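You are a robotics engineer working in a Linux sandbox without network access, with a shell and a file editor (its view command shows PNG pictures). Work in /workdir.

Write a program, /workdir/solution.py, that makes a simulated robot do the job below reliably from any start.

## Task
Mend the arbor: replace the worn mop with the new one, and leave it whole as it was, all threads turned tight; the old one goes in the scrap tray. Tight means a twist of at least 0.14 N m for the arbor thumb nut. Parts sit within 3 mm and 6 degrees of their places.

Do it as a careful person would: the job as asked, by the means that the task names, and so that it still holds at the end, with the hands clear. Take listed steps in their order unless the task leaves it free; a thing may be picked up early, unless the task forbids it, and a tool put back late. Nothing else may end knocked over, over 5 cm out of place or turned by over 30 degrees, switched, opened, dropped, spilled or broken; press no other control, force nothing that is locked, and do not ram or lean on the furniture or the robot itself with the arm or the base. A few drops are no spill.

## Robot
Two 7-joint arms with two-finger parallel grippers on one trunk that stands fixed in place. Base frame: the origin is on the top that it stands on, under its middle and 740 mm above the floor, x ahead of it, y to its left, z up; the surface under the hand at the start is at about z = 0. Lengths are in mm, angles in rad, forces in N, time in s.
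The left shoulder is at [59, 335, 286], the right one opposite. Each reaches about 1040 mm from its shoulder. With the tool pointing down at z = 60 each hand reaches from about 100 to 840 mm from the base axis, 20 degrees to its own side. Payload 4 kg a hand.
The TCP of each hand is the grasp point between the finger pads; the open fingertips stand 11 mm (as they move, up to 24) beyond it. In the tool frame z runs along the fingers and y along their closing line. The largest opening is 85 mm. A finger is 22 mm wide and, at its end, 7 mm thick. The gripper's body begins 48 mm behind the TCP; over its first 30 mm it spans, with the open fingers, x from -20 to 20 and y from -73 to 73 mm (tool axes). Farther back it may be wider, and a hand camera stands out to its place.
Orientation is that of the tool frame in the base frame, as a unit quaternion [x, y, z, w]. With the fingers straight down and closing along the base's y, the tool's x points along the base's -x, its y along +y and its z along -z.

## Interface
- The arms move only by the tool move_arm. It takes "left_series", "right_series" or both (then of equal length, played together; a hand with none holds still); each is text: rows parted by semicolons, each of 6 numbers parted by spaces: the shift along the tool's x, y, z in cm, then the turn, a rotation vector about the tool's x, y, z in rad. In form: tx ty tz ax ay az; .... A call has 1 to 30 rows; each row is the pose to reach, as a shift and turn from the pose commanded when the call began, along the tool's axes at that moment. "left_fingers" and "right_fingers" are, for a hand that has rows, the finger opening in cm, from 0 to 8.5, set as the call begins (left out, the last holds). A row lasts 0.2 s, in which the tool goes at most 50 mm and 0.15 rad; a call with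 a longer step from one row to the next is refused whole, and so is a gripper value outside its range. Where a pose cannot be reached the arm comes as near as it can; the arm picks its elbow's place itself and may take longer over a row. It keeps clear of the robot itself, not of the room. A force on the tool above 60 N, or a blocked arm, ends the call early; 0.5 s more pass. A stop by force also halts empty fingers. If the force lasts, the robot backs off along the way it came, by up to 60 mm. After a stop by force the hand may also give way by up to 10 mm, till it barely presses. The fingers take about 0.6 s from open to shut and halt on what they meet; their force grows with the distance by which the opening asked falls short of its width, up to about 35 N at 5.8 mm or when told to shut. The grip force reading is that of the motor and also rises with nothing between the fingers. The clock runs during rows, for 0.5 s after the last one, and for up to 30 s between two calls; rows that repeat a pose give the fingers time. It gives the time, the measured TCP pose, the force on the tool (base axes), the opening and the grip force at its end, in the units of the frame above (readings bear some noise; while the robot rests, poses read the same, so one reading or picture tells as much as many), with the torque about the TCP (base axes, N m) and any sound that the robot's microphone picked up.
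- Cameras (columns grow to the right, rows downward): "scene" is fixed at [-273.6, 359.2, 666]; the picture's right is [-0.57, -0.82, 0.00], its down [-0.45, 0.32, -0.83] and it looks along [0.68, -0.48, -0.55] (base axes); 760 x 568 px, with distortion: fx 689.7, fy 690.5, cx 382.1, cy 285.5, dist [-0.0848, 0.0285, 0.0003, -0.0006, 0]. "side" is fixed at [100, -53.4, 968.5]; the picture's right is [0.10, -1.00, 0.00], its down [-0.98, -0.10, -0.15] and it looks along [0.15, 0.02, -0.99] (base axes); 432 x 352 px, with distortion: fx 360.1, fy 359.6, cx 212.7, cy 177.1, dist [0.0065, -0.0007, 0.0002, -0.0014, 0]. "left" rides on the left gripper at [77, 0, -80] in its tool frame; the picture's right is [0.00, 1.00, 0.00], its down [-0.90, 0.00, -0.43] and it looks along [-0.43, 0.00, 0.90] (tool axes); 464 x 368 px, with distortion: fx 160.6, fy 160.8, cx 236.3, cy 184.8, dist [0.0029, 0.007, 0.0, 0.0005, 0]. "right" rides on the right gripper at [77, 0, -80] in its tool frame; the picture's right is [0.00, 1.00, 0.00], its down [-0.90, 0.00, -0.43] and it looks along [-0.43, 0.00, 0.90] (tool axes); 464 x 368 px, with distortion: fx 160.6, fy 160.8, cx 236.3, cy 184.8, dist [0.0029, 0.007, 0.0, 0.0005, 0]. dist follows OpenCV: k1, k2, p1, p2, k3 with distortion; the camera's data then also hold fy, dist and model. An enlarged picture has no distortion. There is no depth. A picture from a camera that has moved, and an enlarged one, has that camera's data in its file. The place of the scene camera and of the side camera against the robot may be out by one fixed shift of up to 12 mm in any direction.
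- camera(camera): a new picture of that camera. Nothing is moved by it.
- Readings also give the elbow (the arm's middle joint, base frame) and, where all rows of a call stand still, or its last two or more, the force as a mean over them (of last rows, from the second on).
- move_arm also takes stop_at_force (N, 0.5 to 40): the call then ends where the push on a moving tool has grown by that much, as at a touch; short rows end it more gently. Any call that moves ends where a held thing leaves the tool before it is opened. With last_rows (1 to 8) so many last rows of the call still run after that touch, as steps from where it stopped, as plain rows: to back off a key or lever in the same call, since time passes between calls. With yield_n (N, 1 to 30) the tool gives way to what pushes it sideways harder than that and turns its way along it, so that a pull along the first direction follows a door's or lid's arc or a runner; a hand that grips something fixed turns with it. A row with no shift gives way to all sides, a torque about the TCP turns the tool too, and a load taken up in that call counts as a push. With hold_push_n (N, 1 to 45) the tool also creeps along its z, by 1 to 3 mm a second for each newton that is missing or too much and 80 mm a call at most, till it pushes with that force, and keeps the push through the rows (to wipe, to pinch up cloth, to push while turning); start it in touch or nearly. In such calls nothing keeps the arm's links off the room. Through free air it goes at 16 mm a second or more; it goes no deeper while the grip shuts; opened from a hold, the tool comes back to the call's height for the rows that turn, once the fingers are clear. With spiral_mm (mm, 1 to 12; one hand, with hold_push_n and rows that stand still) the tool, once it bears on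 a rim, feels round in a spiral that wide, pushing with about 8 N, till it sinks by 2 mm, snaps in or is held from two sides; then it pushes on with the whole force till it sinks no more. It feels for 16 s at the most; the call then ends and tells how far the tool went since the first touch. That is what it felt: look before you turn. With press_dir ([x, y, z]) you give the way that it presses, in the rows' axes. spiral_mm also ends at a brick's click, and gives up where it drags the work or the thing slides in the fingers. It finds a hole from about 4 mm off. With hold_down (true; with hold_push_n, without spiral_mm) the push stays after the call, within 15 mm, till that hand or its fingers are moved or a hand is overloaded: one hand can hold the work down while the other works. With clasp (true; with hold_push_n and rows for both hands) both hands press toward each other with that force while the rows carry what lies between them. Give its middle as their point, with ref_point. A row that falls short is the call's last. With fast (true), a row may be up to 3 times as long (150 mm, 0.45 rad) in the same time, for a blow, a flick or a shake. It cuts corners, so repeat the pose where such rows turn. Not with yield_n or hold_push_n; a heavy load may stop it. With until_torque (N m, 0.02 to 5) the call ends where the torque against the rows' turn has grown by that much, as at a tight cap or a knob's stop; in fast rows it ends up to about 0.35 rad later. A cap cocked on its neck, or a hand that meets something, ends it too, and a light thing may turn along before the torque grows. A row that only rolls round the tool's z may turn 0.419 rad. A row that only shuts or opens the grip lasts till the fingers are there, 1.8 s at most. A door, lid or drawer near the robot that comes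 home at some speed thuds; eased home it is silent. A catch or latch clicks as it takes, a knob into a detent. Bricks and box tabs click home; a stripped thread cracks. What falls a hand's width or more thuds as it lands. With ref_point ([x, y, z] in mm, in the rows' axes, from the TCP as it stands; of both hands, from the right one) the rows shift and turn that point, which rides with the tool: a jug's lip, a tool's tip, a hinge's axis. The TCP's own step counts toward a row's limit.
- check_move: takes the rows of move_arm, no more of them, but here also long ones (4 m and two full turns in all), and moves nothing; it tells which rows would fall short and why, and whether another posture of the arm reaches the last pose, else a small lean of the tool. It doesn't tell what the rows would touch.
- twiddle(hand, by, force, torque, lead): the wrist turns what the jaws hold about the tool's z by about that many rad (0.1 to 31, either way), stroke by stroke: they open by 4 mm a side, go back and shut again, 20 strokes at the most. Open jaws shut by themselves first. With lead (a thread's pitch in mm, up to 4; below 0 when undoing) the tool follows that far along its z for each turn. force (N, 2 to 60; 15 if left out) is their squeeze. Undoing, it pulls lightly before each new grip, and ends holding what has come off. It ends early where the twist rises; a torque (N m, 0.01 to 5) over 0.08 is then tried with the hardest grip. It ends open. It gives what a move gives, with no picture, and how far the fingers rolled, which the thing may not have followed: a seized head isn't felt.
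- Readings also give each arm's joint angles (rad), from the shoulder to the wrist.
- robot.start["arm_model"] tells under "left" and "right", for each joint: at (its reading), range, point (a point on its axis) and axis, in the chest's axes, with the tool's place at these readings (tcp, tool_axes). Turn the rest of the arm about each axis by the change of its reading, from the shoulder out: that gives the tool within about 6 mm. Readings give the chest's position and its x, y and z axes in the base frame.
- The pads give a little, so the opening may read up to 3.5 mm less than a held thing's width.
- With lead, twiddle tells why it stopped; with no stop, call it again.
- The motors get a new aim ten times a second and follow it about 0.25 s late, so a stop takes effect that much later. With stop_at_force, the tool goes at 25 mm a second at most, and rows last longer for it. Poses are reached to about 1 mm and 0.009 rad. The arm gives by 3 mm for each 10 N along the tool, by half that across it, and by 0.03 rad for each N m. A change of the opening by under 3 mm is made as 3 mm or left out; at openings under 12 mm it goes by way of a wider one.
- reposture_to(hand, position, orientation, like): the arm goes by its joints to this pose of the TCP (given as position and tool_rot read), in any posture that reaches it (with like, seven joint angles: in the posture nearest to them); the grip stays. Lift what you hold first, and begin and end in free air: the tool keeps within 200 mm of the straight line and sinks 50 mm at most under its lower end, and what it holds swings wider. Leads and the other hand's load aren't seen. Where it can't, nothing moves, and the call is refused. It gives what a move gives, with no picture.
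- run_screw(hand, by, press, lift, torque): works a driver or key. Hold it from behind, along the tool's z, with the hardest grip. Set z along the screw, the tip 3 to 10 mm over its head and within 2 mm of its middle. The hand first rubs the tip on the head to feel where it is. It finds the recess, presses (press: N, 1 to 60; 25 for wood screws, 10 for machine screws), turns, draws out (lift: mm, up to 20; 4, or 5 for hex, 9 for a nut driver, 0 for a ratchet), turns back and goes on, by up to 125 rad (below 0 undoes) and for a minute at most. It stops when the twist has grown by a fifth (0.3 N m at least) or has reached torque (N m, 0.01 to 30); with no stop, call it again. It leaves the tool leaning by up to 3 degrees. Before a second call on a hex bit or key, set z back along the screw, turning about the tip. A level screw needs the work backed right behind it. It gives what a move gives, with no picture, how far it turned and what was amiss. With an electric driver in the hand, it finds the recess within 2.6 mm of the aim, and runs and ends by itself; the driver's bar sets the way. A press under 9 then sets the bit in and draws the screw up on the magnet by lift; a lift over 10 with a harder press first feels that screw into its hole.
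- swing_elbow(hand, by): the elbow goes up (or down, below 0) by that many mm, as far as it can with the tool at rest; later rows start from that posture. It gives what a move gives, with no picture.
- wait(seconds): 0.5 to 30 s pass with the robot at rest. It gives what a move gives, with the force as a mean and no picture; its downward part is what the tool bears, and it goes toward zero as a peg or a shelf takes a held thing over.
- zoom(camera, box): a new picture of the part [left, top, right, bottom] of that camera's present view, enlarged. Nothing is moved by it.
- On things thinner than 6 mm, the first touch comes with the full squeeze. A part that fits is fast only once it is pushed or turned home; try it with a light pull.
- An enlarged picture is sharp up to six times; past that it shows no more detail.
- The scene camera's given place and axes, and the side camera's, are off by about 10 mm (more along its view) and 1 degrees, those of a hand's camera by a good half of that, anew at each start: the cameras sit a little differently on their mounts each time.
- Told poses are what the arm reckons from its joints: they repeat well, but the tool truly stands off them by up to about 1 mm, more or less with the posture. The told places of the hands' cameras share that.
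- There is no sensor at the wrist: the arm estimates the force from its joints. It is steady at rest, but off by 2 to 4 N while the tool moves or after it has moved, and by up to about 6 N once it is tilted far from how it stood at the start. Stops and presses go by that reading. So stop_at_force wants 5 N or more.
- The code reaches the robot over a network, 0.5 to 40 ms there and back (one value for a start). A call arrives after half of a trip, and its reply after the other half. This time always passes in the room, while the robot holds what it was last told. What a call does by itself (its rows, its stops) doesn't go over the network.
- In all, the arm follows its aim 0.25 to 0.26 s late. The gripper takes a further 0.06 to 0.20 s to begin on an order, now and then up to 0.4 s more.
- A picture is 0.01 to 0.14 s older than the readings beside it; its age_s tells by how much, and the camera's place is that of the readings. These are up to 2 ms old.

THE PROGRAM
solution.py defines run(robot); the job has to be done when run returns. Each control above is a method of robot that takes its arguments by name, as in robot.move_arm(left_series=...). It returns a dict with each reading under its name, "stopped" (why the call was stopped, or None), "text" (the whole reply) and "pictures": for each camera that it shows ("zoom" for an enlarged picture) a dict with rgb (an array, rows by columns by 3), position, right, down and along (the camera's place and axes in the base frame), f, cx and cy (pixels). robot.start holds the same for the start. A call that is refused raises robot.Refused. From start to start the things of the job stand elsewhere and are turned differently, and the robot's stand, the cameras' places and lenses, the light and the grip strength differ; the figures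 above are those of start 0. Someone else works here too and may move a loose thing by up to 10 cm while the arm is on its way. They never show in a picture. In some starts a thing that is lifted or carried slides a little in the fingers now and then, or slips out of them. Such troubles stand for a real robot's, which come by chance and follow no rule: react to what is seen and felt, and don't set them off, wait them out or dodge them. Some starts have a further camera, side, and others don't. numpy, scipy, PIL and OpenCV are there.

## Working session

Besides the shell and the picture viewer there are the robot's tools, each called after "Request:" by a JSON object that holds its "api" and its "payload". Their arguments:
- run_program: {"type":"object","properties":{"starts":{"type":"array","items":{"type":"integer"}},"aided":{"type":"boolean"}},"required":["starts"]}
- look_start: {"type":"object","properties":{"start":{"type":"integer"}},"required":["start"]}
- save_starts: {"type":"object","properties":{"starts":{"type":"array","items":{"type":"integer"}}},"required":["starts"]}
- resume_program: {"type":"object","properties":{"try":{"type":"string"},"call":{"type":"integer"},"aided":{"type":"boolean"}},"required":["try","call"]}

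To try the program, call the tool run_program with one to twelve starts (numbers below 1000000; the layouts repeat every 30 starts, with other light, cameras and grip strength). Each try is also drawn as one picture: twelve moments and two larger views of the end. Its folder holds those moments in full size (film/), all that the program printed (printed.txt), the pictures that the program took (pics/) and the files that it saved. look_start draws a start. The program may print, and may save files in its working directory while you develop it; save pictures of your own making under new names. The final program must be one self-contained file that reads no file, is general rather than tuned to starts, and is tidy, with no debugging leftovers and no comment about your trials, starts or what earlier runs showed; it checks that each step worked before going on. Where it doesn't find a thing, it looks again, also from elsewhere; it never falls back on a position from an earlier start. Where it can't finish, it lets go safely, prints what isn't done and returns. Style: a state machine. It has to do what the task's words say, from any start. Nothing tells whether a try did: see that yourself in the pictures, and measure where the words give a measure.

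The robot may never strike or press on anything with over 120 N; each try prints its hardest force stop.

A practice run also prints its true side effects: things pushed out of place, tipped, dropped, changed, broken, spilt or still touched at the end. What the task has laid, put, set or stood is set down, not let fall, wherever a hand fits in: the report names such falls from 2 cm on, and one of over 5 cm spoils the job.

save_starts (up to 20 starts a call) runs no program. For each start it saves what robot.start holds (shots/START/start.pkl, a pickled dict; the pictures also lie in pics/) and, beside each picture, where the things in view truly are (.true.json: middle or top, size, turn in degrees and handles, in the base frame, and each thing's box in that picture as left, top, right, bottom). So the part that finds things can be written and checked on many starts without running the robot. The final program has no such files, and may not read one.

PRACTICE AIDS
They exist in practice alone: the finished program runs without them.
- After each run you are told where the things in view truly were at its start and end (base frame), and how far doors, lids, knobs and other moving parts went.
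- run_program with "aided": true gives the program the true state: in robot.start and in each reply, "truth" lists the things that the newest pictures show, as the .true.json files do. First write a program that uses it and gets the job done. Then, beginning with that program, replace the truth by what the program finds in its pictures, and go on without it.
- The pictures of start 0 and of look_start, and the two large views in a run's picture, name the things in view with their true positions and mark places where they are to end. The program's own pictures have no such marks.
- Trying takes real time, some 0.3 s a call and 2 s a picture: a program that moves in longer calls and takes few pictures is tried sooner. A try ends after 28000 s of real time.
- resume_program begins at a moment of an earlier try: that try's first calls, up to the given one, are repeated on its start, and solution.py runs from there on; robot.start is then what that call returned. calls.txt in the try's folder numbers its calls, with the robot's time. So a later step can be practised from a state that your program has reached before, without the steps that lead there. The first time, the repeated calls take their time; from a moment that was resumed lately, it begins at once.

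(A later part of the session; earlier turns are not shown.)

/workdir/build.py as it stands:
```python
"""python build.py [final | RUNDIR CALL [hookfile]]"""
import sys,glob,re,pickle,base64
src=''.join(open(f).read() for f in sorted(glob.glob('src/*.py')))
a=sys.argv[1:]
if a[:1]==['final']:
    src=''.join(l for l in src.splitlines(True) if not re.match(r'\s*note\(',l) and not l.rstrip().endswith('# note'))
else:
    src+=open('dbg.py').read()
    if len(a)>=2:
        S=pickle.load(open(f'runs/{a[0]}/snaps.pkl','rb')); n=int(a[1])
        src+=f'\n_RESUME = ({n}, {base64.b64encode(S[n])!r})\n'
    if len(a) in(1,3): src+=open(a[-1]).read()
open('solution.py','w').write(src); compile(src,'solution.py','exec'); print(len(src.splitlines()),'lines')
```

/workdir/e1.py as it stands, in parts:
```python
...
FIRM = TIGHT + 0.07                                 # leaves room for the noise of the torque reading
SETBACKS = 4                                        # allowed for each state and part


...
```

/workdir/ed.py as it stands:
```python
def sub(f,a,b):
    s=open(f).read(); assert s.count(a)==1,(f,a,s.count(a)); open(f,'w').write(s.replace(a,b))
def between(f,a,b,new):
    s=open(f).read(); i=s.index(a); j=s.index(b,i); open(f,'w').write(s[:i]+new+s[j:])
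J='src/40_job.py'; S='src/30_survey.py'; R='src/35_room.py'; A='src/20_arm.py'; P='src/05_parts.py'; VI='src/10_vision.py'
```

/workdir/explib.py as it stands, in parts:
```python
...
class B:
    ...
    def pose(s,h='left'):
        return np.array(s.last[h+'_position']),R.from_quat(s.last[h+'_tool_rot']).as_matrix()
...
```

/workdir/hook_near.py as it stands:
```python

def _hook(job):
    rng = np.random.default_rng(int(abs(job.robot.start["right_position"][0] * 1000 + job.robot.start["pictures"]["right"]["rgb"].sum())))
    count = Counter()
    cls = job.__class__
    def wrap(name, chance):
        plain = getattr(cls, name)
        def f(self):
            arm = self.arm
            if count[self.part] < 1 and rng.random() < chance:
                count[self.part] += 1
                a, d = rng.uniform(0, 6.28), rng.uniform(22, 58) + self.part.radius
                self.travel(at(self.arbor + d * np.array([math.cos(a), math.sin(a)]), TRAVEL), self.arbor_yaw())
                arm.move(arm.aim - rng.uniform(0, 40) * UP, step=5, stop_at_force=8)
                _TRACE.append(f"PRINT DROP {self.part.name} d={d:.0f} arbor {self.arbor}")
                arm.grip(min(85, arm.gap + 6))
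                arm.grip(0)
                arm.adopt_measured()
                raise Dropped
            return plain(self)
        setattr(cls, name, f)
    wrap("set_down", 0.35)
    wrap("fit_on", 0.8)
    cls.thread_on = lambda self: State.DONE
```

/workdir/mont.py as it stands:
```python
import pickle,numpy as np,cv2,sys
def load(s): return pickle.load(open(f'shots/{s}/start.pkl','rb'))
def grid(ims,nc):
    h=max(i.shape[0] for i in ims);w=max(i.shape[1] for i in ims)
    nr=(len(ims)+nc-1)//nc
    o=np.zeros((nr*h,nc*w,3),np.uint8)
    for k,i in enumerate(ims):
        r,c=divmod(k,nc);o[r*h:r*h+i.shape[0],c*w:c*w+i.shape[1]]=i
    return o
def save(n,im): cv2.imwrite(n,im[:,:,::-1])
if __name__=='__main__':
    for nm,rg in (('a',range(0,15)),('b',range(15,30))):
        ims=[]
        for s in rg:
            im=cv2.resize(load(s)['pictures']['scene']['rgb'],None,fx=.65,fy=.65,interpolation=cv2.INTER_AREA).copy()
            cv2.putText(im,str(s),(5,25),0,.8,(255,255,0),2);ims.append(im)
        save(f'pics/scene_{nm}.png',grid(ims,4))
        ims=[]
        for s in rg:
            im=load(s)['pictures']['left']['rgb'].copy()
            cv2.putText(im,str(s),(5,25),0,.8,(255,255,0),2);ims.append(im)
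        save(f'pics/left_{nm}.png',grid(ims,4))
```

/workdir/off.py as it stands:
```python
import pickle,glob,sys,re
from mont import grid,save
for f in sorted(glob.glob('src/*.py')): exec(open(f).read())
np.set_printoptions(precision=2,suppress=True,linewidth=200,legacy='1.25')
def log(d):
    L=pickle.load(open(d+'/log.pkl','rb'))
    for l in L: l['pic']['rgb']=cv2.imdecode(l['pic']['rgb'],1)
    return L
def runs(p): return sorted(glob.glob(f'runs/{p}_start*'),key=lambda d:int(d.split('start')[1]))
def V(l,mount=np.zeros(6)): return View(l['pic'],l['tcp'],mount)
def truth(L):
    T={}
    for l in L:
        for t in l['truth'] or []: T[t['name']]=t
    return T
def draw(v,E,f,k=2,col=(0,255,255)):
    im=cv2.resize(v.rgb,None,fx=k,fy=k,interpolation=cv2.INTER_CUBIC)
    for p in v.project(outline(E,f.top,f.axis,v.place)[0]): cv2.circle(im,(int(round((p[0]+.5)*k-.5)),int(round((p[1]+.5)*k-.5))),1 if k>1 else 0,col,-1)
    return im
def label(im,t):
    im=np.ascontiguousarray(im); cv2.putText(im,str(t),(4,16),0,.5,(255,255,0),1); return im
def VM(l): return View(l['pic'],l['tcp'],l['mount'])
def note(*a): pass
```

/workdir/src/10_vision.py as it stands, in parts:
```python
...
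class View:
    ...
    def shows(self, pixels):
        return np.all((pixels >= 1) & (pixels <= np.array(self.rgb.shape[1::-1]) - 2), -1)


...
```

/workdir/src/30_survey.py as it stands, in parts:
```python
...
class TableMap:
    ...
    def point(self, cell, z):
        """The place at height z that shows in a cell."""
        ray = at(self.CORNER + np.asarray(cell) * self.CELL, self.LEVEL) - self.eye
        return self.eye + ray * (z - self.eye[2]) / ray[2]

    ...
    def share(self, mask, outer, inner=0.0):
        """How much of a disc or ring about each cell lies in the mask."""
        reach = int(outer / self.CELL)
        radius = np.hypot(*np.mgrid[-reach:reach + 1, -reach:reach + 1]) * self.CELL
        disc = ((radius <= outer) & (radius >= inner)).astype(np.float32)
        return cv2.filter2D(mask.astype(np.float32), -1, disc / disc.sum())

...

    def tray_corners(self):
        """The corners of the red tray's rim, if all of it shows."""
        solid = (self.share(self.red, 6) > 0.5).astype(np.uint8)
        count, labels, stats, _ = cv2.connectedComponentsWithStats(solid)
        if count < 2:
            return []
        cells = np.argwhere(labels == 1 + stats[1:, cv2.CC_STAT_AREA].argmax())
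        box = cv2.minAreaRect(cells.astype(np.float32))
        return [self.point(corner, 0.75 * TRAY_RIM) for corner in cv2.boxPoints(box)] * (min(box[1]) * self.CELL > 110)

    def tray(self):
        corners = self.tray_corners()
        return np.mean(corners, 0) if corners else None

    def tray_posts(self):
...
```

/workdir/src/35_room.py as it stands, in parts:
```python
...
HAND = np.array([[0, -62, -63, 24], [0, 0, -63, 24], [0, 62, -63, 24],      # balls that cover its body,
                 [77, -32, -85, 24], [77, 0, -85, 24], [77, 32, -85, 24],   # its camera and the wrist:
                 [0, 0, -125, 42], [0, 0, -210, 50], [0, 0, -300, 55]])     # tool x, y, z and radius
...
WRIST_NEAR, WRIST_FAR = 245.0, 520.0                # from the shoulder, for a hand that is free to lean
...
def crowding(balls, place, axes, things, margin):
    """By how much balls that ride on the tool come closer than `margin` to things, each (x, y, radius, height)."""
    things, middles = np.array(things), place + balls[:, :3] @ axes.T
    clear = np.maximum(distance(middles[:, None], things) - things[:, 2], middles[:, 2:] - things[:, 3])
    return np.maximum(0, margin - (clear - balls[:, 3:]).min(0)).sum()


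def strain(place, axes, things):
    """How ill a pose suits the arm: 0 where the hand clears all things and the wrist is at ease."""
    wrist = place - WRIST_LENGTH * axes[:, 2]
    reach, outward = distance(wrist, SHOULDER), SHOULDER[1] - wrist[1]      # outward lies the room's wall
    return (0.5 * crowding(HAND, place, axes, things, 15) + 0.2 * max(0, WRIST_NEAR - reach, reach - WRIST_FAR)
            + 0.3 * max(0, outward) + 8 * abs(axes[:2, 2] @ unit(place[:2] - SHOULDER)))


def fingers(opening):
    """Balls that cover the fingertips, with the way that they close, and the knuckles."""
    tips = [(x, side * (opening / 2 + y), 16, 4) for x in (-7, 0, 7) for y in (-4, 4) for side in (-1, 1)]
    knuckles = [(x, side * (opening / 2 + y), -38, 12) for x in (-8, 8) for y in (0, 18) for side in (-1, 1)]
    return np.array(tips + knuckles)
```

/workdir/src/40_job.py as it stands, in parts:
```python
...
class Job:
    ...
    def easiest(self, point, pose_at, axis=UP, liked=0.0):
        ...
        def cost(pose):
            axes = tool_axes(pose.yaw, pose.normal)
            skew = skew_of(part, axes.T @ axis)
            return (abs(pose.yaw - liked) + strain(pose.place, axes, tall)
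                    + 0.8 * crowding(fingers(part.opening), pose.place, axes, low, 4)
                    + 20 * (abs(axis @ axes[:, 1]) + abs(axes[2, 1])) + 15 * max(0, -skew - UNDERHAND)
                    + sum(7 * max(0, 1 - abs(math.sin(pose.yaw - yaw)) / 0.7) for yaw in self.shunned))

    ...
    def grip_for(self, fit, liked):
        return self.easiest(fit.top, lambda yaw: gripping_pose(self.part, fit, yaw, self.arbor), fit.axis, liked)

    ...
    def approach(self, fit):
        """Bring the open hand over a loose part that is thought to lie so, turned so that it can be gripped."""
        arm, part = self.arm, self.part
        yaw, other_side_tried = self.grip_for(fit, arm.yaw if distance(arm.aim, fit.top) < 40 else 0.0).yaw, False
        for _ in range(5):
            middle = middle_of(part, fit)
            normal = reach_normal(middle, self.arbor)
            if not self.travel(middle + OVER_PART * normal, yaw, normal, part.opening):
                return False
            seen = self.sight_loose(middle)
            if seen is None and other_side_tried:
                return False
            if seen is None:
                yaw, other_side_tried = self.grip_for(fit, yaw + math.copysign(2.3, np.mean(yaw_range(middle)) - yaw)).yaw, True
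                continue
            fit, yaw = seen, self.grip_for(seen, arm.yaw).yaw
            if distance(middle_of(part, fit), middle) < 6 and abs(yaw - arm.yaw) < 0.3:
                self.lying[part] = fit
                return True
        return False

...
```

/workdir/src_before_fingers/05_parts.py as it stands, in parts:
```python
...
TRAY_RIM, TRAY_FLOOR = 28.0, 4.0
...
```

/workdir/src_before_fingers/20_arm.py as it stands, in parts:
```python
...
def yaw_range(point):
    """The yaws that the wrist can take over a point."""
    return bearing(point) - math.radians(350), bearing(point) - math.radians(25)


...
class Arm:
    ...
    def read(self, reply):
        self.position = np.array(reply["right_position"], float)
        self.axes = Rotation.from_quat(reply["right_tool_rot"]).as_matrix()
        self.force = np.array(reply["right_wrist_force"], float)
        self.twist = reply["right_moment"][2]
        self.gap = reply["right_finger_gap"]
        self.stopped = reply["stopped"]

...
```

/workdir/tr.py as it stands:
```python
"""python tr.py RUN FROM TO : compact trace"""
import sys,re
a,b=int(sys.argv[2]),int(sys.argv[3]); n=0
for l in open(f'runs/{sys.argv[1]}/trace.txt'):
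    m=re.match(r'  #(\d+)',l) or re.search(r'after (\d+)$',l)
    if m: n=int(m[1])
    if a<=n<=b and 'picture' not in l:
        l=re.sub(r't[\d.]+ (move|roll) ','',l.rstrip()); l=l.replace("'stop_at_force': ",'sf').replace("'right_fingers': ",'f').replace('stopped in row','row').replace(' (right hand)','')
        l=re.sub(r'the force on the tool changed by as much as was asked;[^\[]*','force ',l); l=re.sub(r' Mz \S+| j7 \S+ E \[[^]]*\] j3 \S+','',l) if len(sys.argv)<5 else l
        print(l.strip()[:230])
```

```bash
cd /workdir && cat > /tmp/e.py <<'EOF'
import sys; sys.path.insert(0,'/workdir')
from ed import *
between(S,'    def tray_corners(self):','    def tray(self):','''    def tray_corners(self):
        """The corners of the red tray's rim, if all of it shows."""
        solid = (self.share(self.red, 6) > 0.5).astype(np.uint8)
        count, labels, stats, _ = cv2.connectedComponentsWithStats(solid)
        if count < 2:
            return []
        cells = np.argwhere(labels == 1 + stats[1:, cv2.CC_STAT_AREA].argmax())
        middle, size, turn = cv2.minAreaRect(cells.astype(np.float32))
        if min(size) * self.CELL < 110:
            return []
        rim = (middle, (0.95 * size[0], 0.95 * size[1]), turn)      # its walls make it look larger
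        return [self.point(corner, 0.75 * TRAY_RIM) for corner in cv2.boxPoints(rim)]

''')
sub(R,'''    """By how much balls that ride on the tool come closer than `margin` to things, each (x, y, radius, height)."""''',
'''    """For each thing (x, y, radius, height), by how much balls that ride on the tool come closer than `margin`."""''')
sub(R,'.min(0)).sum()\n','.min(0))\n')
sub(R,'''    return (0.5 * crowding(HAND, place, axes, things, 15) + 0.2 * max(0, WRIST_NEAR - reach, reach - WRIST_FAR)
''','''    return (0.5 * crowding(HAND, place, axes, things, 15).sum() + 0.2 * max(0, WRIST_NEAR - reach, reach - WRIST_FAR)
''')
sub(J,'0.8 * crowding(fingers(part.opening), pose.place, axes, low, 4)','1.5 * crowding(fingers(part.opening), pose.place, axes, low, 4).max()')
sub(J,'''                yaw, other_side_tried = self.grip_for(fit, yaw + math.copysign(2.3, np.mean(yaw_range(middle)) - yaw)).yaw, True
''','''                other_side = yaw + math.copysign(2.3, np.mean(yaw_range(middle)) - yaw)
                yaw, other_side_tried = self.grip_for(fit, other_side).yaw, True
''')
s=open('hook_near.py').read()
s=s.replace("rng.random() < chance:","rng.random() < chance * (0.15 if self.part.radius > 20 else 1):").replace('"set_down", 0.35','"set_down", 0.4').replace('"fit_on", 0.8','"fit_on", 1.0').replace("def _hook(job):","SETBACKS = 4\ndef _hook(job):").replace("rng.uniform(22, 58)","rng.uniform(18, 66)")
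open('hook_near.py','w').write(s)
EOF
python /tmp/e.py && python build.py hook_near.py
```

```text
1587 lines
```

Request:
{"api": "run_program", "payload": {"starts": [301,305,311,318,322,324,303,309], "aided": true}}

```text
start 301: the program ran to its end; ended at 734 s after 459 calls; force stops 0; side effects: pa nut is still touched; picture: runs/036_start301/film.png
truly, at the start (base frame, mm): polishing arbor middle [329.0, 33.0, 70.0], turned -110.0 degrees; felt wheel middle [329.0, 33.0, 72.0], turned -110.0 degrees; new mop middle [348.0, 184.0, 7.0], turned 29.0 degrees; arbor flange middle [329.0, 33.0, 108.0], turned -110.0 degrees; arbor collar middle [329.0, 33.0, 120.0], turned -110.0 degrees; arbor thumb nut middle [329.0, 33.0, 136.0], turned -110.0 degrees; worn mop middle [329.0, 33.0, 97.0], turned -110.0 degrees; scrap top [264.0, -138.0, 4.0], turned -103.0 degrees; arbor leaflet middle [546.0, -17.0, 133.0], turned -96.0 degrees; mop peg board middle [235.0, 274.0, 10.0], turned -86.0 degrees; scrap tray middle [264.0, -138.0, 14.0], turned -103.0 degrees
truly, at the end (base frame, mm): polishing arbor middle [329.0, 33.0, 70.0], turned -110.0 degrees; felt wheel middle [329.0, 33.0, 72.0], turned -110.0 degrees; new mop middle [329.0, 33.0, 97.0], turned 58.0 degrees; arbor flange middle [328.0, 33.0, 108.0], turned -16.0 degrees; arbor collar middle [329.0, 33.0, 120.0], turned -67.0 degrees; arbor thumb nut middle [329.0, 33.0, 143.0], turned 163.0 degrees; worn mop middle [265.0, -138.0, 11.0], turned -139.0 degrees; scrap top [264.0, -138.0, 4.0], turned -103.0 degrees; arbor leaflet middle [546.0, -17.0, 133.0], turned -96.0 degrees; scrap tray middle [264.0, -138.0, 14.0], turned -103.0 degrees; duster middle [268.0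, 549.0, 23.0], its own corners [[304.0, 573.0, 1.0], [247.0, 632.0, 1.0], [290.0, 638.0, 28.0], [219.0, 469.0, 1.0]], 18% lying open; mop peg board middle [235.0, 274.0, 10.0], turned -86.0 degrees
flange: not where it was
flange: it slipped out
flange: the fingers did not get round it
flange: laid down to stand it upright
collar: it slipped out
collar: laid down to stand it upright
thumb nut: it slipped out

start 305: the program ran to its end; ended at 669 s after 413 calls; force stops 0; side effects: pa nut is still touched; picture: runs/036_start305/film.png
truly, at the start (base frame, mm): polishing arbor middle [264.0, 17.0, 70.0], turned -78.0 degrees; felt wheel middle [264.0, 17.0, 72.0], turned -78.0 degrees; new mop middle [423.0, 179.0, 7.0], turned 38.0 degrees; arbor flange middle [264.0, 17.0, 108.0], turned -78.0 degrees; arbor collar middle [264.0, 17.0, 120.0], turned -78.0 degrees; arbor thumb nut middle [264.0, 17.0, 136.0], turned -78.0 degrees; worn mop middle [264.0, 17.0, 97.0], turned -78.0 degrees; scrap top [310.0, -150.0, 4.0], turned -90.0 degrees; scrap tray middle [310.0, -150.0, 14.0], turned -90.0 degrees; arbor leaflet middle [612.0, 56.0, 133.0], turned -91.0 degrees; mop peg board middle [242.0, 297.0, 10.0], turned -100.0 degrees
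truly, at the end (base frame, mm): polishing arbor middle [264.0, 17.0, 70.0], turned -78.0 degrees; felt wheel middle [264.0, 17.0, 72.0], turned -78.0 degrees; new mop middle [265.0, 16.0, 97.0], turned 72.0 degrees; arbor flange middle [264.0, 17.0, 108.0], turned 116.0 degrees; arbor collar middle [265.0, 17.0, 120.0], turned -113.0 degrees; arbor thumb nut middle [264.0, 17.0, 143.0], turned -138.0 degrees; worn mop middle [313.0, -149.0, 11.0], turned -108.0 degrees; scrap top [310.0, -150.0, 4.0], turned -90.0 degrees; scrap tray middle [310.0, -150.0, 14.0], turned -90.0 degrees; duster middle [318.0, 549.0, 23.0], its own corners [[354.0, 573.0, 1.0], [297.0, 632.0, 1.0], [340.0, 638.0, 28.0], [269.0, 469.0, 1.0]], 18% lying open; mop peg board middle [242.0, 297.0, 10.0], turned -100.0 degrees; arbor leaflet middle [612.0, 56.0, 133.0], turned -91.0 degrees
flange: it slipped out
collar: it slipped out
thumb nut: it slipped out
thumb nut: laid down to stand it upright
thumb nut: laid down to stand it upright

start 311: the program ran to its end; ended at 750 s after 454 calls; force stops 0; side effects: pa nut is still touched; picture: runs/036_start311/film.png
truly, at the start (base frame, mm): polishing arbor middle [316.0, -27.0, 70.0], turned -79.0 degrees; felt wheel middle [316.0, -27.0, 72.0], turned -79.0 degrees; new mop middle [301.0, 250.0, 17.0], turned -124.0 degrees; arbor flange middle [316.0, -27.0, 108.0], turned -79.0 degrees; arbor collar middle [316.0, -27.0, 120.0], turned -79.0 degrees; arbor thumb nut middle [316.0, -27.0, 136.0], turned -79.0 degrees; worn mop middle [316.0, -27.0, 97.0], turned -79.0 degrees; scrap top [262.0, -248.0, 4.0], turned -95.0 degrees; arbor leaflet middle [517.0, -126.0, 133.0], turned -96.0 degrees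; mop peg board middle [229.0, 238.0, 10.0], turned -81.0 degrees; scrap tray middle [262.0, -248.0, 14.0], turned -95.0 degrees
truly, at the end (base frame, mm): polishing arbor middle [316.0, -27.0, 70.0], turned -79.0 degrees; felt wheel middle [316.0, -27.0, 72.0], turned -79.0 degrees; new mop middle [316.0, -26.0, 97.0], turned -104.0 degrees; arbor flange middle [316.0, -27.0, 108.0], turned -5.0 degrees; arbor collar middle [316.0, -27.0, 120.0], turned -86.0 degrees; arbor thumb nut middle [316.0, -27.0, 143.0], turned 69.0 degrees; worn mop middle [263.0, -248.0, 11.0], turned -106.0 degrees; scrap top [262.0, -248.0, 4.0], turned -95.0 degrees; arbor leaflet middle [517.0, -126.0, 133.0], turned -96.0 degrees; scrap tray middle [262.0, -248.0, 14.0], turned -95.0 degrees; duster middle [268.0, 500.0, 23.0], its own corners [[304.0, 523.0, 1.0], [247.0, 582.0, 1.0], [290.0, 588.0, 28.0], [219.0, 419.0, 1.0]], 18% lying open; mop peg board middle [229.0, 238.0, 10.0], turned -81.0 degrees
flange: it slipped out
flange: laid down to stand it upright
collar: it slipped out
collar: laid down to stand it upright
collar: laid down to stand it upright
thumb nut: it slipped out
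thumb nut: laid down to stand it upright

start 318: the program ran to its end; ended at 770 s after 464 calls; force stops 0; side effects: pa nut is still touched; picture: runs/036_start318/film.png
truly, at the start (base frame, mm): polishing arbor middle [374.0, 40.0, 70.0], turned -96.0 degrees; felt wheel middle [374.0, 40.0, 72.0], turned -96.0 degrees; new mop middle [306.0, 219.0, 17.0], turned 35.0 degrees; arbor flange middle [374.0, 40.0, 108.0], turned -96.0 degrees; arbor collar middle [374.0, 40.0, 120.0], turned -96.0 degrees; arbor thumb nut middle [374.0, 40.0, 136.0], turned -96.0 degrees; worn mop middle [374.0, 40.0, 97.0], turned -96.0 degrees; scrap top [315.0, -171.0, 4.0], turned -108.0 degrees; arbor leaflet middle [589.0, 46.0, 133.0], turned -82.0 degrees; mop peg board middle [290.0, 260.0, 10.0], turned -90.0 degrees; scrap tray middle [315.0, -171.0, 14.0], turned -108.0 degrees
truly, at the end (base frame, mm): polishing arbor middle [374.0, 40.0, 70.0], turned -96.0 degrees; felt wheel middle [374.0, 40.0, 72.0], turned -96.0 degrees; new mop middle [374.0, 40.0, 97.0], turned 59.0 degrees; arbor flange middle [373.0, 41.0, 108.0], turned 37.0 degrees; arbor collar middle [374.0, 40.0, 120.0], turned 59.0 degrees; arbor thumb nut middle [374.0, 40.0, 143.0], turned -173.0 degrees; worn mop middle [315.0, -171.0, 11.0], turned -120.0 degrees; scrap top [315.0, -171.0, 4.0], turned -108.0 degrees; arbor leaflet middle [589.0, 46.0, 133.0], turned -82.0 degrees; scrap tray middle [315.0, -171.0, 14.0], turned -108.0 degrees; mop peg board middle [290.0, 260.0, 10.0], turned -90.0 degrees; duster middle [318.0, 550.0, 23.0], its own corners [[354.0, 573.0, 1.0], [297.0, 632.0, 1.0], [340.0, 638.0, 28.0], [269.0, 469.0, 1.0]], 18% lying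 open
thumb nut: it slipped out
flange: the fingers did not get round it
flange: not where it was
flange: it slipped out
collar: it slipped out
collar: laid down to stand it upright
thumb nut: laid down to stand it upright

start 322: the program ran to its end; ended at 1533 s after 987 calls; force stops 0; side effects: none; picture: runs/036_start322/film.png
truly, at the start (base frame, mm): polishing arbor middle [246.0, 17.0, 70.0], turned -107.0 degrees; felt wheel middle [246.0, 17.0, 72.0], turned -107.0 degrees; new mop middle [393.0, 242.0, 7.0], turned -179.0 degrees; arbor flange middle [246.0, 17.0, 108.0], turned -107.0 degrees; arbor collar middle [246.0, 17.0, 120.0], turned -107.0 degrees; arbor thumb nut middle [246.0, 17.0, 136.0], turned -107.0 degrees; worn mop middle [246.0, 17.0, 97.0], turned -107.0 degrees; scrap top [318.0, -151.0, 4.0], turned -109.0 degrees; arbor leaflet middle [615.0, -1.0, 133.0], turned -88.0 degrees; scrap tray middle [318.0, -151.0, 14.0], turned -109.0 degrees; mop peg board middle [268.0, 264.0, 10.0], turned -70.0 degrees; duster middle [318.0, 550.0, 23.0], its own corners [[354.0, 573.0, 1.0], [297.0, 632.0, 1.0], [340.0, 638.0, 28.0], [269.0, 469.0, 1.0]], 18% lying open
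truly, at the end (base frame, mm): polishing arbor middle [246.0, 17.0, 70.0], turned -107.0 degrees; felt wheel middle [246.0, 17.0, 72.0], turned -107.0 degrees; new mop middle [393.0, 242.0, 7.0], turned -179.0 degrees; arbor flange middle [246.0, 17.0, 108.0], turned -107.0 degrees; arbor collar middle [67.0, 58.0, 9.0], turned -74.0 degrees; arbor thumb nut middle [354.0, -24.0, 7.0], turned -111.0 degrees; worn mop middle [246.0, 17.0, 97.0], turned -107.0 degrees; scrap top [318.0, -151.0, 4.0], turned -109.0 degrees; duster middle [317.0, 550.0, 22.0], its own corners [[354.0, 573.0, 1.0], [297.0, 632.0, 1.0], [338.0, 639.0, 29.0], [269.0, 469.0, 1.0]], 18% lying open; scrap tray middle [318.0, -151.0, 14.0], turned -109.0 degrees; mop peg board middle [268.0, 264.0, 10.0], turned -70.0 degrees; arbor leaflet middle [615.0, -1.0, 133.0], turned -88.0 degrees
collar: it slipped out
collar: not in sight
collar: not in sight
collar: not in sight
collar: not in sight
collar: not in sight
Not done: the new mop is not on the arbor; the collar is not on the arbor; the thumb nut is not on the arbor; the worn mop is not in the scrap tray; the thumb nut has not been turned tight.

start 324: the program ran to its end; ended at 576 s after 404 calls; force stops 0; side effects: none; picture: runs/036_start324/film.png
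truly, at the start (base frame, mm): polishing arbor middle [171.0, 115.0, 70.0], turned -63.0 degrees; felt wheel middle [171.0, 115.0, 72.0], turned -63.0 degrees; new mop middle [247.0, 331.0, 17.0], turned 117.0 degrees; arbor flange middle [171.0, 115.0, 108.0], turned -63.0 degrees; arbor collar middle [171.0, 115.0, 120.0], turned -63.0 degrees; arbor thumb nut middle [171.0, 115.0, 136.0], turned -63.0 degrees; worn mop middle [171.0, 115.0, 97.0], turned -63.0 degrees; scrap top [262.0, -76.0, 4.0], turned -89.0 degrees; arbor leaflet middle [570.0, 69.0, 133.0], turned -89.0 degrees; scrap tray middle [262.0, -76.0, 14.0], turned -89.0 degrees; mop peg board middle [240.0, 360.0, 10.0], turned -90.0 degrees; duster middle [268.0, 650.0, 23.0], its own corners [[304.0, 673.0, 1.0], [247.0, 732.0, 1.0], [290.0, 738.0, 28.0], [219.0, 569.0, 1.0]], 18% lying open
truly, at the end (base frame, mm): polishing arbor middle [171.0, 115.0, 70.0], turned -63.0 degrees; felt wheel middle [171.0, 115.0, 72.0], turned -63.0 degrees; brass spacer middle [171.0, 115.0, 84.0], turned -63.0 degrees; new mop middle [247.0, 331.0, 17.0], turned 117.0 degrees; arbor flange middle [275.0, 168.0, 4.0], turned -148.0 degrees; arbor collar middle [156.0, 184.0, 8.0], turned -47.0 degrees; arbor thumb nut middle [149.0, 134.0, 44.0], turned 65.0 degrees; worn mop middle [262.0, -76.0, 11.0], turned -115.0 degrees; scrap top [262.0, -76.0, 4.0], turned -89.0 degrees; duster middle [268.0, 650.0, 23.0], its own corners [[304.0, 673.0, 1.0], [247.0, 732.0, 1.0], [290.0, 738.0, 28.0], [219.0, 569.0, 1.0]], 18% lying open; scrap tray middle [262.0, -76.0, 14.0], turned -89.0 degrees; arbor leaflet middle [570.0, 69.0, 133.0], turned -89.0 degrees; mop peg board middle [240.0, 360.0, 10.0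], turned -90.0 degrees
thumb nut: it slipped out
thumb nut: not in sight
collar: it slipped out
new mop: not in sight
new mop: not in sight
new mop: not in sight
new mop: not in sight
new mop: not in sight
Not done: the new mop is not on the arbor; the flange is not on the arbor; the collar is not on the arbor; the thumb nut is not on the arbor; the thumb nut has not been turned tight.

start 303: the program ran to its end; ended at 1014 s after 700 calls; force stops 0; side effects: none; picture: runs/036_start303/film.png
truly, at the start (base frame, mm): polishing arbor middle [178.0, 76.0, 70.0], turned -104.0 degrees; felt wheel middle [178.0, 76.0, 72.0], turned -104.0 degrees; new mop middle [248.0, 250.0, 17.0], turned 50.0 degrees; arbor flange middle [178.0, 76.0, 108.0], turned -104.0 degrees; arbor collar middle [178.0, 76.0, 120.0], turned -104.0 degrees; arbor thumb nut middle [178.0, 76.0, 136.0], turned -104.0 degrees; worn mop middle [178.0, 76.0, 97.0], turned -104.0 degrees; scrap top [261.0, -92.0, 4.0], turned -82.0 degrees; arbor leaflet middle [533.0, 50.0, 133.0], turned -88.0 degrees; duster middle [268.0, 599.0, 23.0], its own corners [[304.0, 623.0, 1.0], [247.0, 682.0, 1.0], [290.0, 688.0, 28.0], [219.0, 519.0, 1.0]], 18% lying open; mop peg board middle [240.0, 310.0, 10.0], turned -90.0 degrees; scrap tray middle [261.0, -92.0, 14.0], turned -82.0 degrees; copper wire spool middle [625.0, 675.0, 24.0], turned 90.0 degrees
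truly, at the end (base frame, mm): polishing arbor middle [178.0, 76.0, 70.0], turned -104.0 degrees; felt wheel middle [178.0, 76.0, 72.0], turned -104.0 degrees; new mop middle [178.0, 76.0, 97.0], turned 99.0 degrees; arbor flange middle [152.0, 31.0, 32.0], turned -149.0 degrees; arbor collar middle [402.0, 244.0, 9.0], turned -122.0 degrees; arbor thumb nut middle [288.0, 44.0, 7.0], turned -119.0 degrees; worn mop middle [262.0, -92.0, 11.0], turned -153.0 degrees; scrap top [261.0, -92.0, 4.0], turned -82.0 degrees; duster middle [268.0, 599.0, 23.0], its own corners [[304.0, 623.0, 1.0], [247.0, 682.0, 1.0], [290.0, 688.0, 28.0], [219.0, 519.0, 1.0]], 18% lying open; arbor leaflet middle [538.0, 49.0, 133.0], turned -88.0 degrees; scrap tray middle [261.0, -92.0, 14.0], turned -82.0 degrees; mop peg board middle [240.0, 310.0, 10.0], turned -90.0 degrees
collar: it slipped out
flange: it slipped out onto the spindle
flange: it slipped out
flange: it slipped out
flange: not in sight
flange: not in sight
flange: not in sight
flange: not in sight
flange: not in sight
Not done: the flange is not on the arbor; the collar is not on the arbor; the thumb nut is not on the arbor; the thumb nut has not been turned tight.

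start 309: the program ran to its end; ended at 1946 s after 1159 calls; force stops 0; side effects: none; picture: runs/036_start309/film.png
truly, at the start (base frame, mm): polishing arbor middle [228.0, -32.0, 70.0], turned -105.0 degrees; felt wheel middle [228.0, -32.0, 72.0], turned -105.0 degrees; new mop middle [340.0, 169.0, 13.0], turned -73.0 degrees; arbor flange middle [228.0, -32.0, 108.0], turned -105.0 degrees; arbor collar middle [228.0, -32.0, 120.0], turned -105.0 degrees; arbor thumb nut middle [228.0, -32.0, 136.0], turned -105.0 degrees; worn mop middle [228.0, -32.0, 97.0], turned -105.0 degrees; scrap top [264.0, -214.0, 4.0], turned -96.0 degrees; arbor leaflet middle [538.0, -28.0, 133.0], turned -80.0 degrees; mop peg board middle [240.0, 210.0, 10.0], turned -90.0 degrees; scrap tray middle [264.0, -214.0, 14.0], turned -96.0 degrees; stamping block middle [600.0, -520.0, 15.0], turned -82.0 degrees
truly, at the end (base frame, mm): polishing arbor middle [228.0, -32.0, 70.0], turned -105.0 degrees; felt wheel middle [228.0, -32.0, 72.0], turned -105.0 degrees; new mop middle [340.0, 169.0, 13.0], turned -73.0 degrees; arbor flange middle [228.0, -32.0, 108.0], turned -105.0 degrees; arbor collar middle [63.0, -25.0, 9.0], turned 74.0 degrees; arbor thumb nut middle [336.0, -84.0, 7.0], turned -106.0 degrees; worn mop middle [228.0, -32.0, 97.0], turned -105.0 degrees; scrap top [264.0, -214.0, 4.0], turned -96.0 degrees; duster middle [267.0, 499.0, 22.0], its own corners [[304.0, 523.0, 1.0], [247.0, 582.0, 1.0], [288.0, 590.0, 30.0], [219.0, 419.0, 1.0]], 18% lying open; arbor leaflet middle [538.0, -28.0, 133.0], turned -80.0 degrees; mop peg board middle [240.0, 210.0, 10.0], turned -90.0 degrees; scrap tray middle [264.0, -214.0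, 14.0], turned -96.0 degrees
collar: it slipped out
collar: not in sight
collar: not in sight
collar: not in sight
collar: not in sight
collar: not in sight
Not done: the new mop is not on the arbor; the collar is not on the arbor; the thumb nut is not on the arbor; the worn mop is not in the scrap tray; the thumb nut has not been turned tight.
```

```bash
cd /workdir; python tr.py 036_start324 96 215 | grep -v "^#\|NOTE fits" | grep -v "None$" | cut -c1-160 | head -50; echo ---- 303; grep -n "DROP\|MOVED arbor lea\|PRINT" runs/036_start303/trace.txt | cut -c1-150
```

```text
STATE SET_DOWN thumb nut after 96
PRINT DROP thumb nut d=37 arbor [170.98 114.87]
MOVED arbor thumb nut [138.0, 132.0, 168.0] -> [149.0, 134.0, 44.0] tilt 96
STATE LOST thumb nut after 101
NOTE colours thumb nut 0.47 0.39 2.75
PRINT thumb nut: it slipped out
STATE SEARCH thumb nut after 105
NOTE blot [169.33 147.42  18.  ] -11.92
NOTE blot [171.29 116.11  18.  ] -10.95
NOTE blot [190.85 401.76  18.  ] 51.90
NOTE blot [265.2  319.59  18.  ] 110.78
NOTE blot [150.74 144.49  18.  ] 13.57
NOTE blot [154.64 399.47  18.  ] 19.51
NOTE blot [172.15 212.62  18.  ] 61.11
NOTE blot [145.05 135.36  18.  ] 14.46
NOTE blot [185.92  90.6   18.  ] -10.83
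NOTE blot [174.24 119.79  18.  ] -6.59
NOTE blot [167.61 136.18  18.  ] -15.49
NOTE blot [169.55 106.99  18.  ] -7.21
NOTE blot [294.13 212.09  18.  ] 131.72
NOTE blot [181.23 212.09  18.  ] 52.09
NOTE blot [266.94 550.03  18.  ] 203.43
NOTE blot [235.64 561.77  18.  ] 191.83
NOTE blot [292.38 602.86  18.  ] 259.61
NOTE blot [286.51 573.51  18.  ] 233.93
NOTE blot [306.07 224.41  18.  ] 144.25
NOTE blot [192.59 208.75  18.  ] 38.66
NOTE blot [223.89 208.75  18.  ] 63.44
NOTE blot [251.29 222.45  18.  ] 93.98
PRINT thumb nut: not in sight
NOTE blot [169.32 145.47  18.  ] -12.71
NOTE blot [173.23 116.12  18.  ] -9.84
NOTE blot [206.5  407.66  18.  ] 68.53
NOTE blot [247.59 343.09  18.  ] 92.76
NOTE colours thumb nut 0.68 6.83 2.32
NOTE sight thumb nut [247.59 343.09  11.  ] ([246.54 331.81  24.79] [ 0. -0.  1.] 0.68)
NOTE colours thumb nut 0.70 7.09 2.34
NOTE sight thumb nut [246.54 331.81  17.79] ([245.76 330.95  27.41] [ 0. -0.  1.] 0.70)
STATE LOCATE collar after 156
NOTE colours collar 0.74 0.57 1.00
NOTE sight collar [170.98 114.87 120.  ] ([170.94 114.85 128.59] [0. 0. 1.] 0.74)
STATE GRASP collar after 160
STATE LIFT collar after 165
STATE SET_DOWN collar after 167
PRINT DROP collar d=71 arbor [171.15 115.08]
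MOVED arbor collar [156.0, 184.0, 165.0] -> [156.0, 184.0, 11.0] tilt 0
STATE LOST collar after 172
PRINT collar: it slipped out
STATE SEARCH collar after 176
NOTE blot [156.05 183.76  20.  ] 1.31
---- 303
142:PRINT DROP collar d=72 arbor [178.28  75.86]
154:PRINT collar: it slipped out
294:PRINT flange: it slipped out onto the spindle
319:PRINT flange: it slipped out
472:PRINT DROP flange d=49 arbor [178.1   76.21]
483:PRINT flange: it slipped out
596:PRINT flange: not in sight
761:PRINT flange: not in sight
931:MOVED arbor leaflet [533.0, 50.0, 133.0] -88.0 -> [537.0, 49.0, 133.0] -88.0
941:PRINT flange: not in sight
1110:PRINT flange: not in sight
1283:PRINT flange: not in sight
1287:PRINT Not done: the flange is not on the arbor; the collar is not on the arbor; the thumb nut is not on the arbor; the thumb nut has not been tur
```

```bash
cd /workdir && sed -n 484,596p runs/036_start303/trace.txt | grep -v "picture" | grep -v "NOTE blot" | sed -E 's/ Mz \S+| j7 \S+ E \[[^]]*\] j3 \S+//g; s/t[0-9.]+ move //; s/the force on the tool changed.*/force/' | cut -c1-170 | head -48; echo ....; sed -n 918,932p runs/036_start303/trace.txt | cut -c1-230
```

```text
STATE SEARCH flange after 289
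  #290 {'right_fingers': 8.5} [299.9, 29.4, 300.1] yaw 0.5 lean 0.3 F [0.4, 0.6, 0.2] gap 84.8 0.1   
  #291 {'right_fingers': 8.5} [299.8, 29.5, 300.1] yaw -0.1 lean 0.3 F [0.5, -0.3, -0.3] gap 84.8 0.1   
    NOTE fits flange [(0.99, 0, False), (0.92, 7, False)]
    NOTE colours flange 0.99 -1.67 1.00
    NOTE sight flange [146.4   27.97   8.  ] ([151.3   30.74  33.11] [ 0. -0.  1.] 0.99)
  #295 {'right_fingers': 4.8} [151.5, 30.6, 200.2] yaw -139.1 lean 0.3 F [1.4, 0.2, 0.4] gap 48.1 0.0   
  #296 {'stop_at_force': 12, 'right_fingers': 4.8} [151.1, 31.0, 91.0] yaw -139.1 lean 0.3 F [0.0, 0.4, 0.1] gap 48.1 0.1   
  #297 {'right_fingers': 4.8} [151.2, 31.2, 91.3] yaw -139.1 lean 0.2 F [0.0, 0.5, 0.2] gap 48.1 0.2   
    NOTE fits flange [(0.24, 0, False)]
    NOTE sight flange [151.3   30.74  29.11] None
  #299 {'right_fingers': 4.8} [151.2, 31.2, 91.2] yaw -139.1 lean 0.2 F [0.2, 0.5, 0.0] gap 48.1 0.2   
    NOTE fits flange [(0.24, 0, False), (0.34, 96, False)]
    NOTE sight flange [151.3   30.74  29.11] None
  #301  [151.2, 30.2, 200.6] yaw -139.1 lean 0.2 F [-0.4, 0.6, -0.5] gap 48.1 0.1   
  #302 {'right_fingers': 8.5} [177.5, 75.8, 230.1] yaw 20.3 lean 0.1 F [1.7, 0.4, 0.1] gap 84.8 0.1   
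  #303 {'right_fingers': 8.5} [177.5, 75.8, 230.2] yaw 20.1 lean 0.2 F [1.3, 0.6, 0.1] gap 84.8 0.1   
    NOTE fits flange [(0.95, 0, False), (0.87, 12, False)]
    NOTE colours flange 0.95 -0.54 1.00
    NOTE sight flange [153.68  28.1    8.  ] ([151.33  31.41  34.79] [-0.  0.  1.] 0.95)
  #307 {'right_fingers': 4.8} [151.6, 31.4, 200.1] yaw -139.3 lean 0.3 F [1.0, 0.3, -0.3] gap 48.1 0.0   
  #308 {'stop_at_force': 12, 'right_fingers': 4.8} [151.3, 31.2, 92.5] yaw -139.3 lean 0.3 F [0.3, 1.5, 0.5] gap 48.1 0.1   
  #309 {'right_fingers': 4.8} [151.4, 31.6, 92.6] yaw -139.3 lean 0.3 F [0.5, 1.3, 0.4] gap 48.1 0.0   
    NOTE fits flange [(0.26, 0, False)]
    NOTE sight flange [151.33  31.41  30.79] None
  #311 {'right_fingers': 4.8} [151.4, 31.6, 92.6] yaw -139.3 lean 0.3 F [0.5, 1.3, 0.5] gap 48.1 0.1   
    NOTE fits flange [(0.26, 0, False), (0.35, 88, False)]
    NOTE sight flange [151.33  31.41  30.79] None
  #313  [151.1, 31.6, 200.3] yaw -139.1 lean 0.3 F [0.7, 0.7, -0.9] gap 48.1 0.1   
  #314 {'right_fingers': 8.5} [177.9, 75.7, 230.0] yaw -100.0 lean 0.2 F [1.2, -0.2, -0.7] gap 85.3 0.2   
  #315 {'right_fingers': 8.5} [177.7, 75.7, 230.2] yaw -100.1 lean 0.2 F [1.3, 0.0, -0.8] gap 85.3 0.0   
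  #318 {'right_fingers': 8.5} [178.2, 76.6, 230.5] yaw 139.5 lean 0.3 F [0.9, 1.0, -0.1] gap 85.3 0.0   
  #319 {'right_fingers': 8.5} [178.1, 76.6, 230.6] yaw 139.7 lean 0.3 F [0.9, 1.1, -0.1] gap 85.3 0.0   
    NOTE fits flange [(0.98, 0, False), (0.9, 7, False)]
    NOTE colours flange 0.98 -1.68 1.00
    NOTE sight flange [144.64  28.01   8.  ] ([150.65  31.24  34.23] [0. 0. 1.] 0.98)
    NOTE fits flange [(0.23, 0, False), (0.25, 45, False)]
    NOTE sight flange [442.69 119.41   8.  ] None
  #324 {'right_fingers': 4.8} [150.2, 31.3, 200.1] yaw -139.1 lean 0.3 F [0.1, 1.0, 0.7] gap 48.4 0.0   
  #325 {'stop_at_force': 12, 'right_fingers': 4.8} [150.4, 30.8, 92.1] yaw -139.3 lean 0.2 F [0.2, 0.9, 0.1] gap 48.4 0.1   
  #326 {'right_fingers': 4.8} [150.5, 31.1, 92.6] yaw -139.3 lean 0.3 F [0.3, 1.0, 0.2] gap 48.4 0.0   
    NOTE fits flange [(0.25, 0, False)]
    NOTE sight flange [150.65  31.24  30.23] None
  #328 {'right_fingers': 4.8} [150.3, 31.1, 92.3] yaw -138.8 lean 0.1 F [0.5, -0.2, 0.2] gap 48.4 0.0   
    NOTE fits flange [(0.25, 0, False)]
    NOTE sight flange [150.65  31.24  30.23] None
  #330  [150.3, 31.3, 200.0] yaw -138.9 lean 0.2 F [0.3, 0.6, -0.5] gap 48.4 0.0   
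  #331 {'right_fingers': 8.5} [380.6, 189.8, 299.5] yaw 0.2 lean 0.3 F [0.9, 1.1, -0.5] gap 85.3 0.0   
....
  #512 picture 176 [247, 142, 324, 204]
    NOTE fits flange [(0.23, 0, False)]
    NOTE sight flange [449.21  -4.65   8.  ] None
    NOTE blot [437.27 182.35  12.  ] 68.60
  #513 picture 177 [323, 139, 400, 200]
    NOTE fits flange [(0.19, 0, False), (0.53, 66, False)]
    NOTE colours flange 0.53 0.86 0.85
    NOTE sight flange [437.27 182.35   8.  ] ([448.27 167.72  10.74] [ 0.84 -0.35  0.41] 0.53)
    NOTE blot [ 457.16 -149.88   12.  ] 175.38
  #514 picture 178 [189, 145, 266, 206]
    NOTE fits flange [(0.23, 0, False), (0.26, 20, False)]
    NOTE sight flange [ 457.16 -149.88    8.  ] None
  #515 t752.5 move {'right_fingers': 4.8} [442.3, 163.3, 200.3] yaw -52.8 lean 0.1 F [0.3, -0.1, -0.4] Mz 0.21 gap 48.4 0.1 j7 1.243 E [274, -97, 564] j3 -0.168   
MOVED arbor leaflet [533.0, 50.0, 133.0] -88.0 -> [537.0, 49.0, 133.0] -88.0
  #516 t758.0 move {'stop_at_force': 12, 'right_fingers': 4.8} [441.7, 163.5, 80.5] yaw -52.7 lean 0.2 F [-1.5, 1.3, 2.6] Mz 0.34 gap 48.9 0.1 j7 1.218 E [294, -79, 528] j3 -0.168   
```

```bash
cd /workdir && ls runs/036_start309/film | tail -5; cat > t35.py <<'EOF'
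from off import *
ims=[]
for d,ii in (('036_start309',(17,18)),('036_start322',(17,18)),('036_start303',(177,))):
    L=log('runs/'+d)
    if len(ii)==2: ii=[i for i,l in enumerate(L) if l['state'][0]=='SEARCH' and 'map_from' in l['who']]; ii=[ii[0],ii[1],ii[2],ii[3]]
    for i in ii: ims.append(label(cv2.resize(L[i]['pic']['rgb'],(380,300)),f'{d} {i}'))
save('pics/log.png',grid(ims,5))
EOF
python t35.py
```

```text
07_889s.png
08_1098s.png
09_1353s.png
10_1666s.png
11_1946s.png
```

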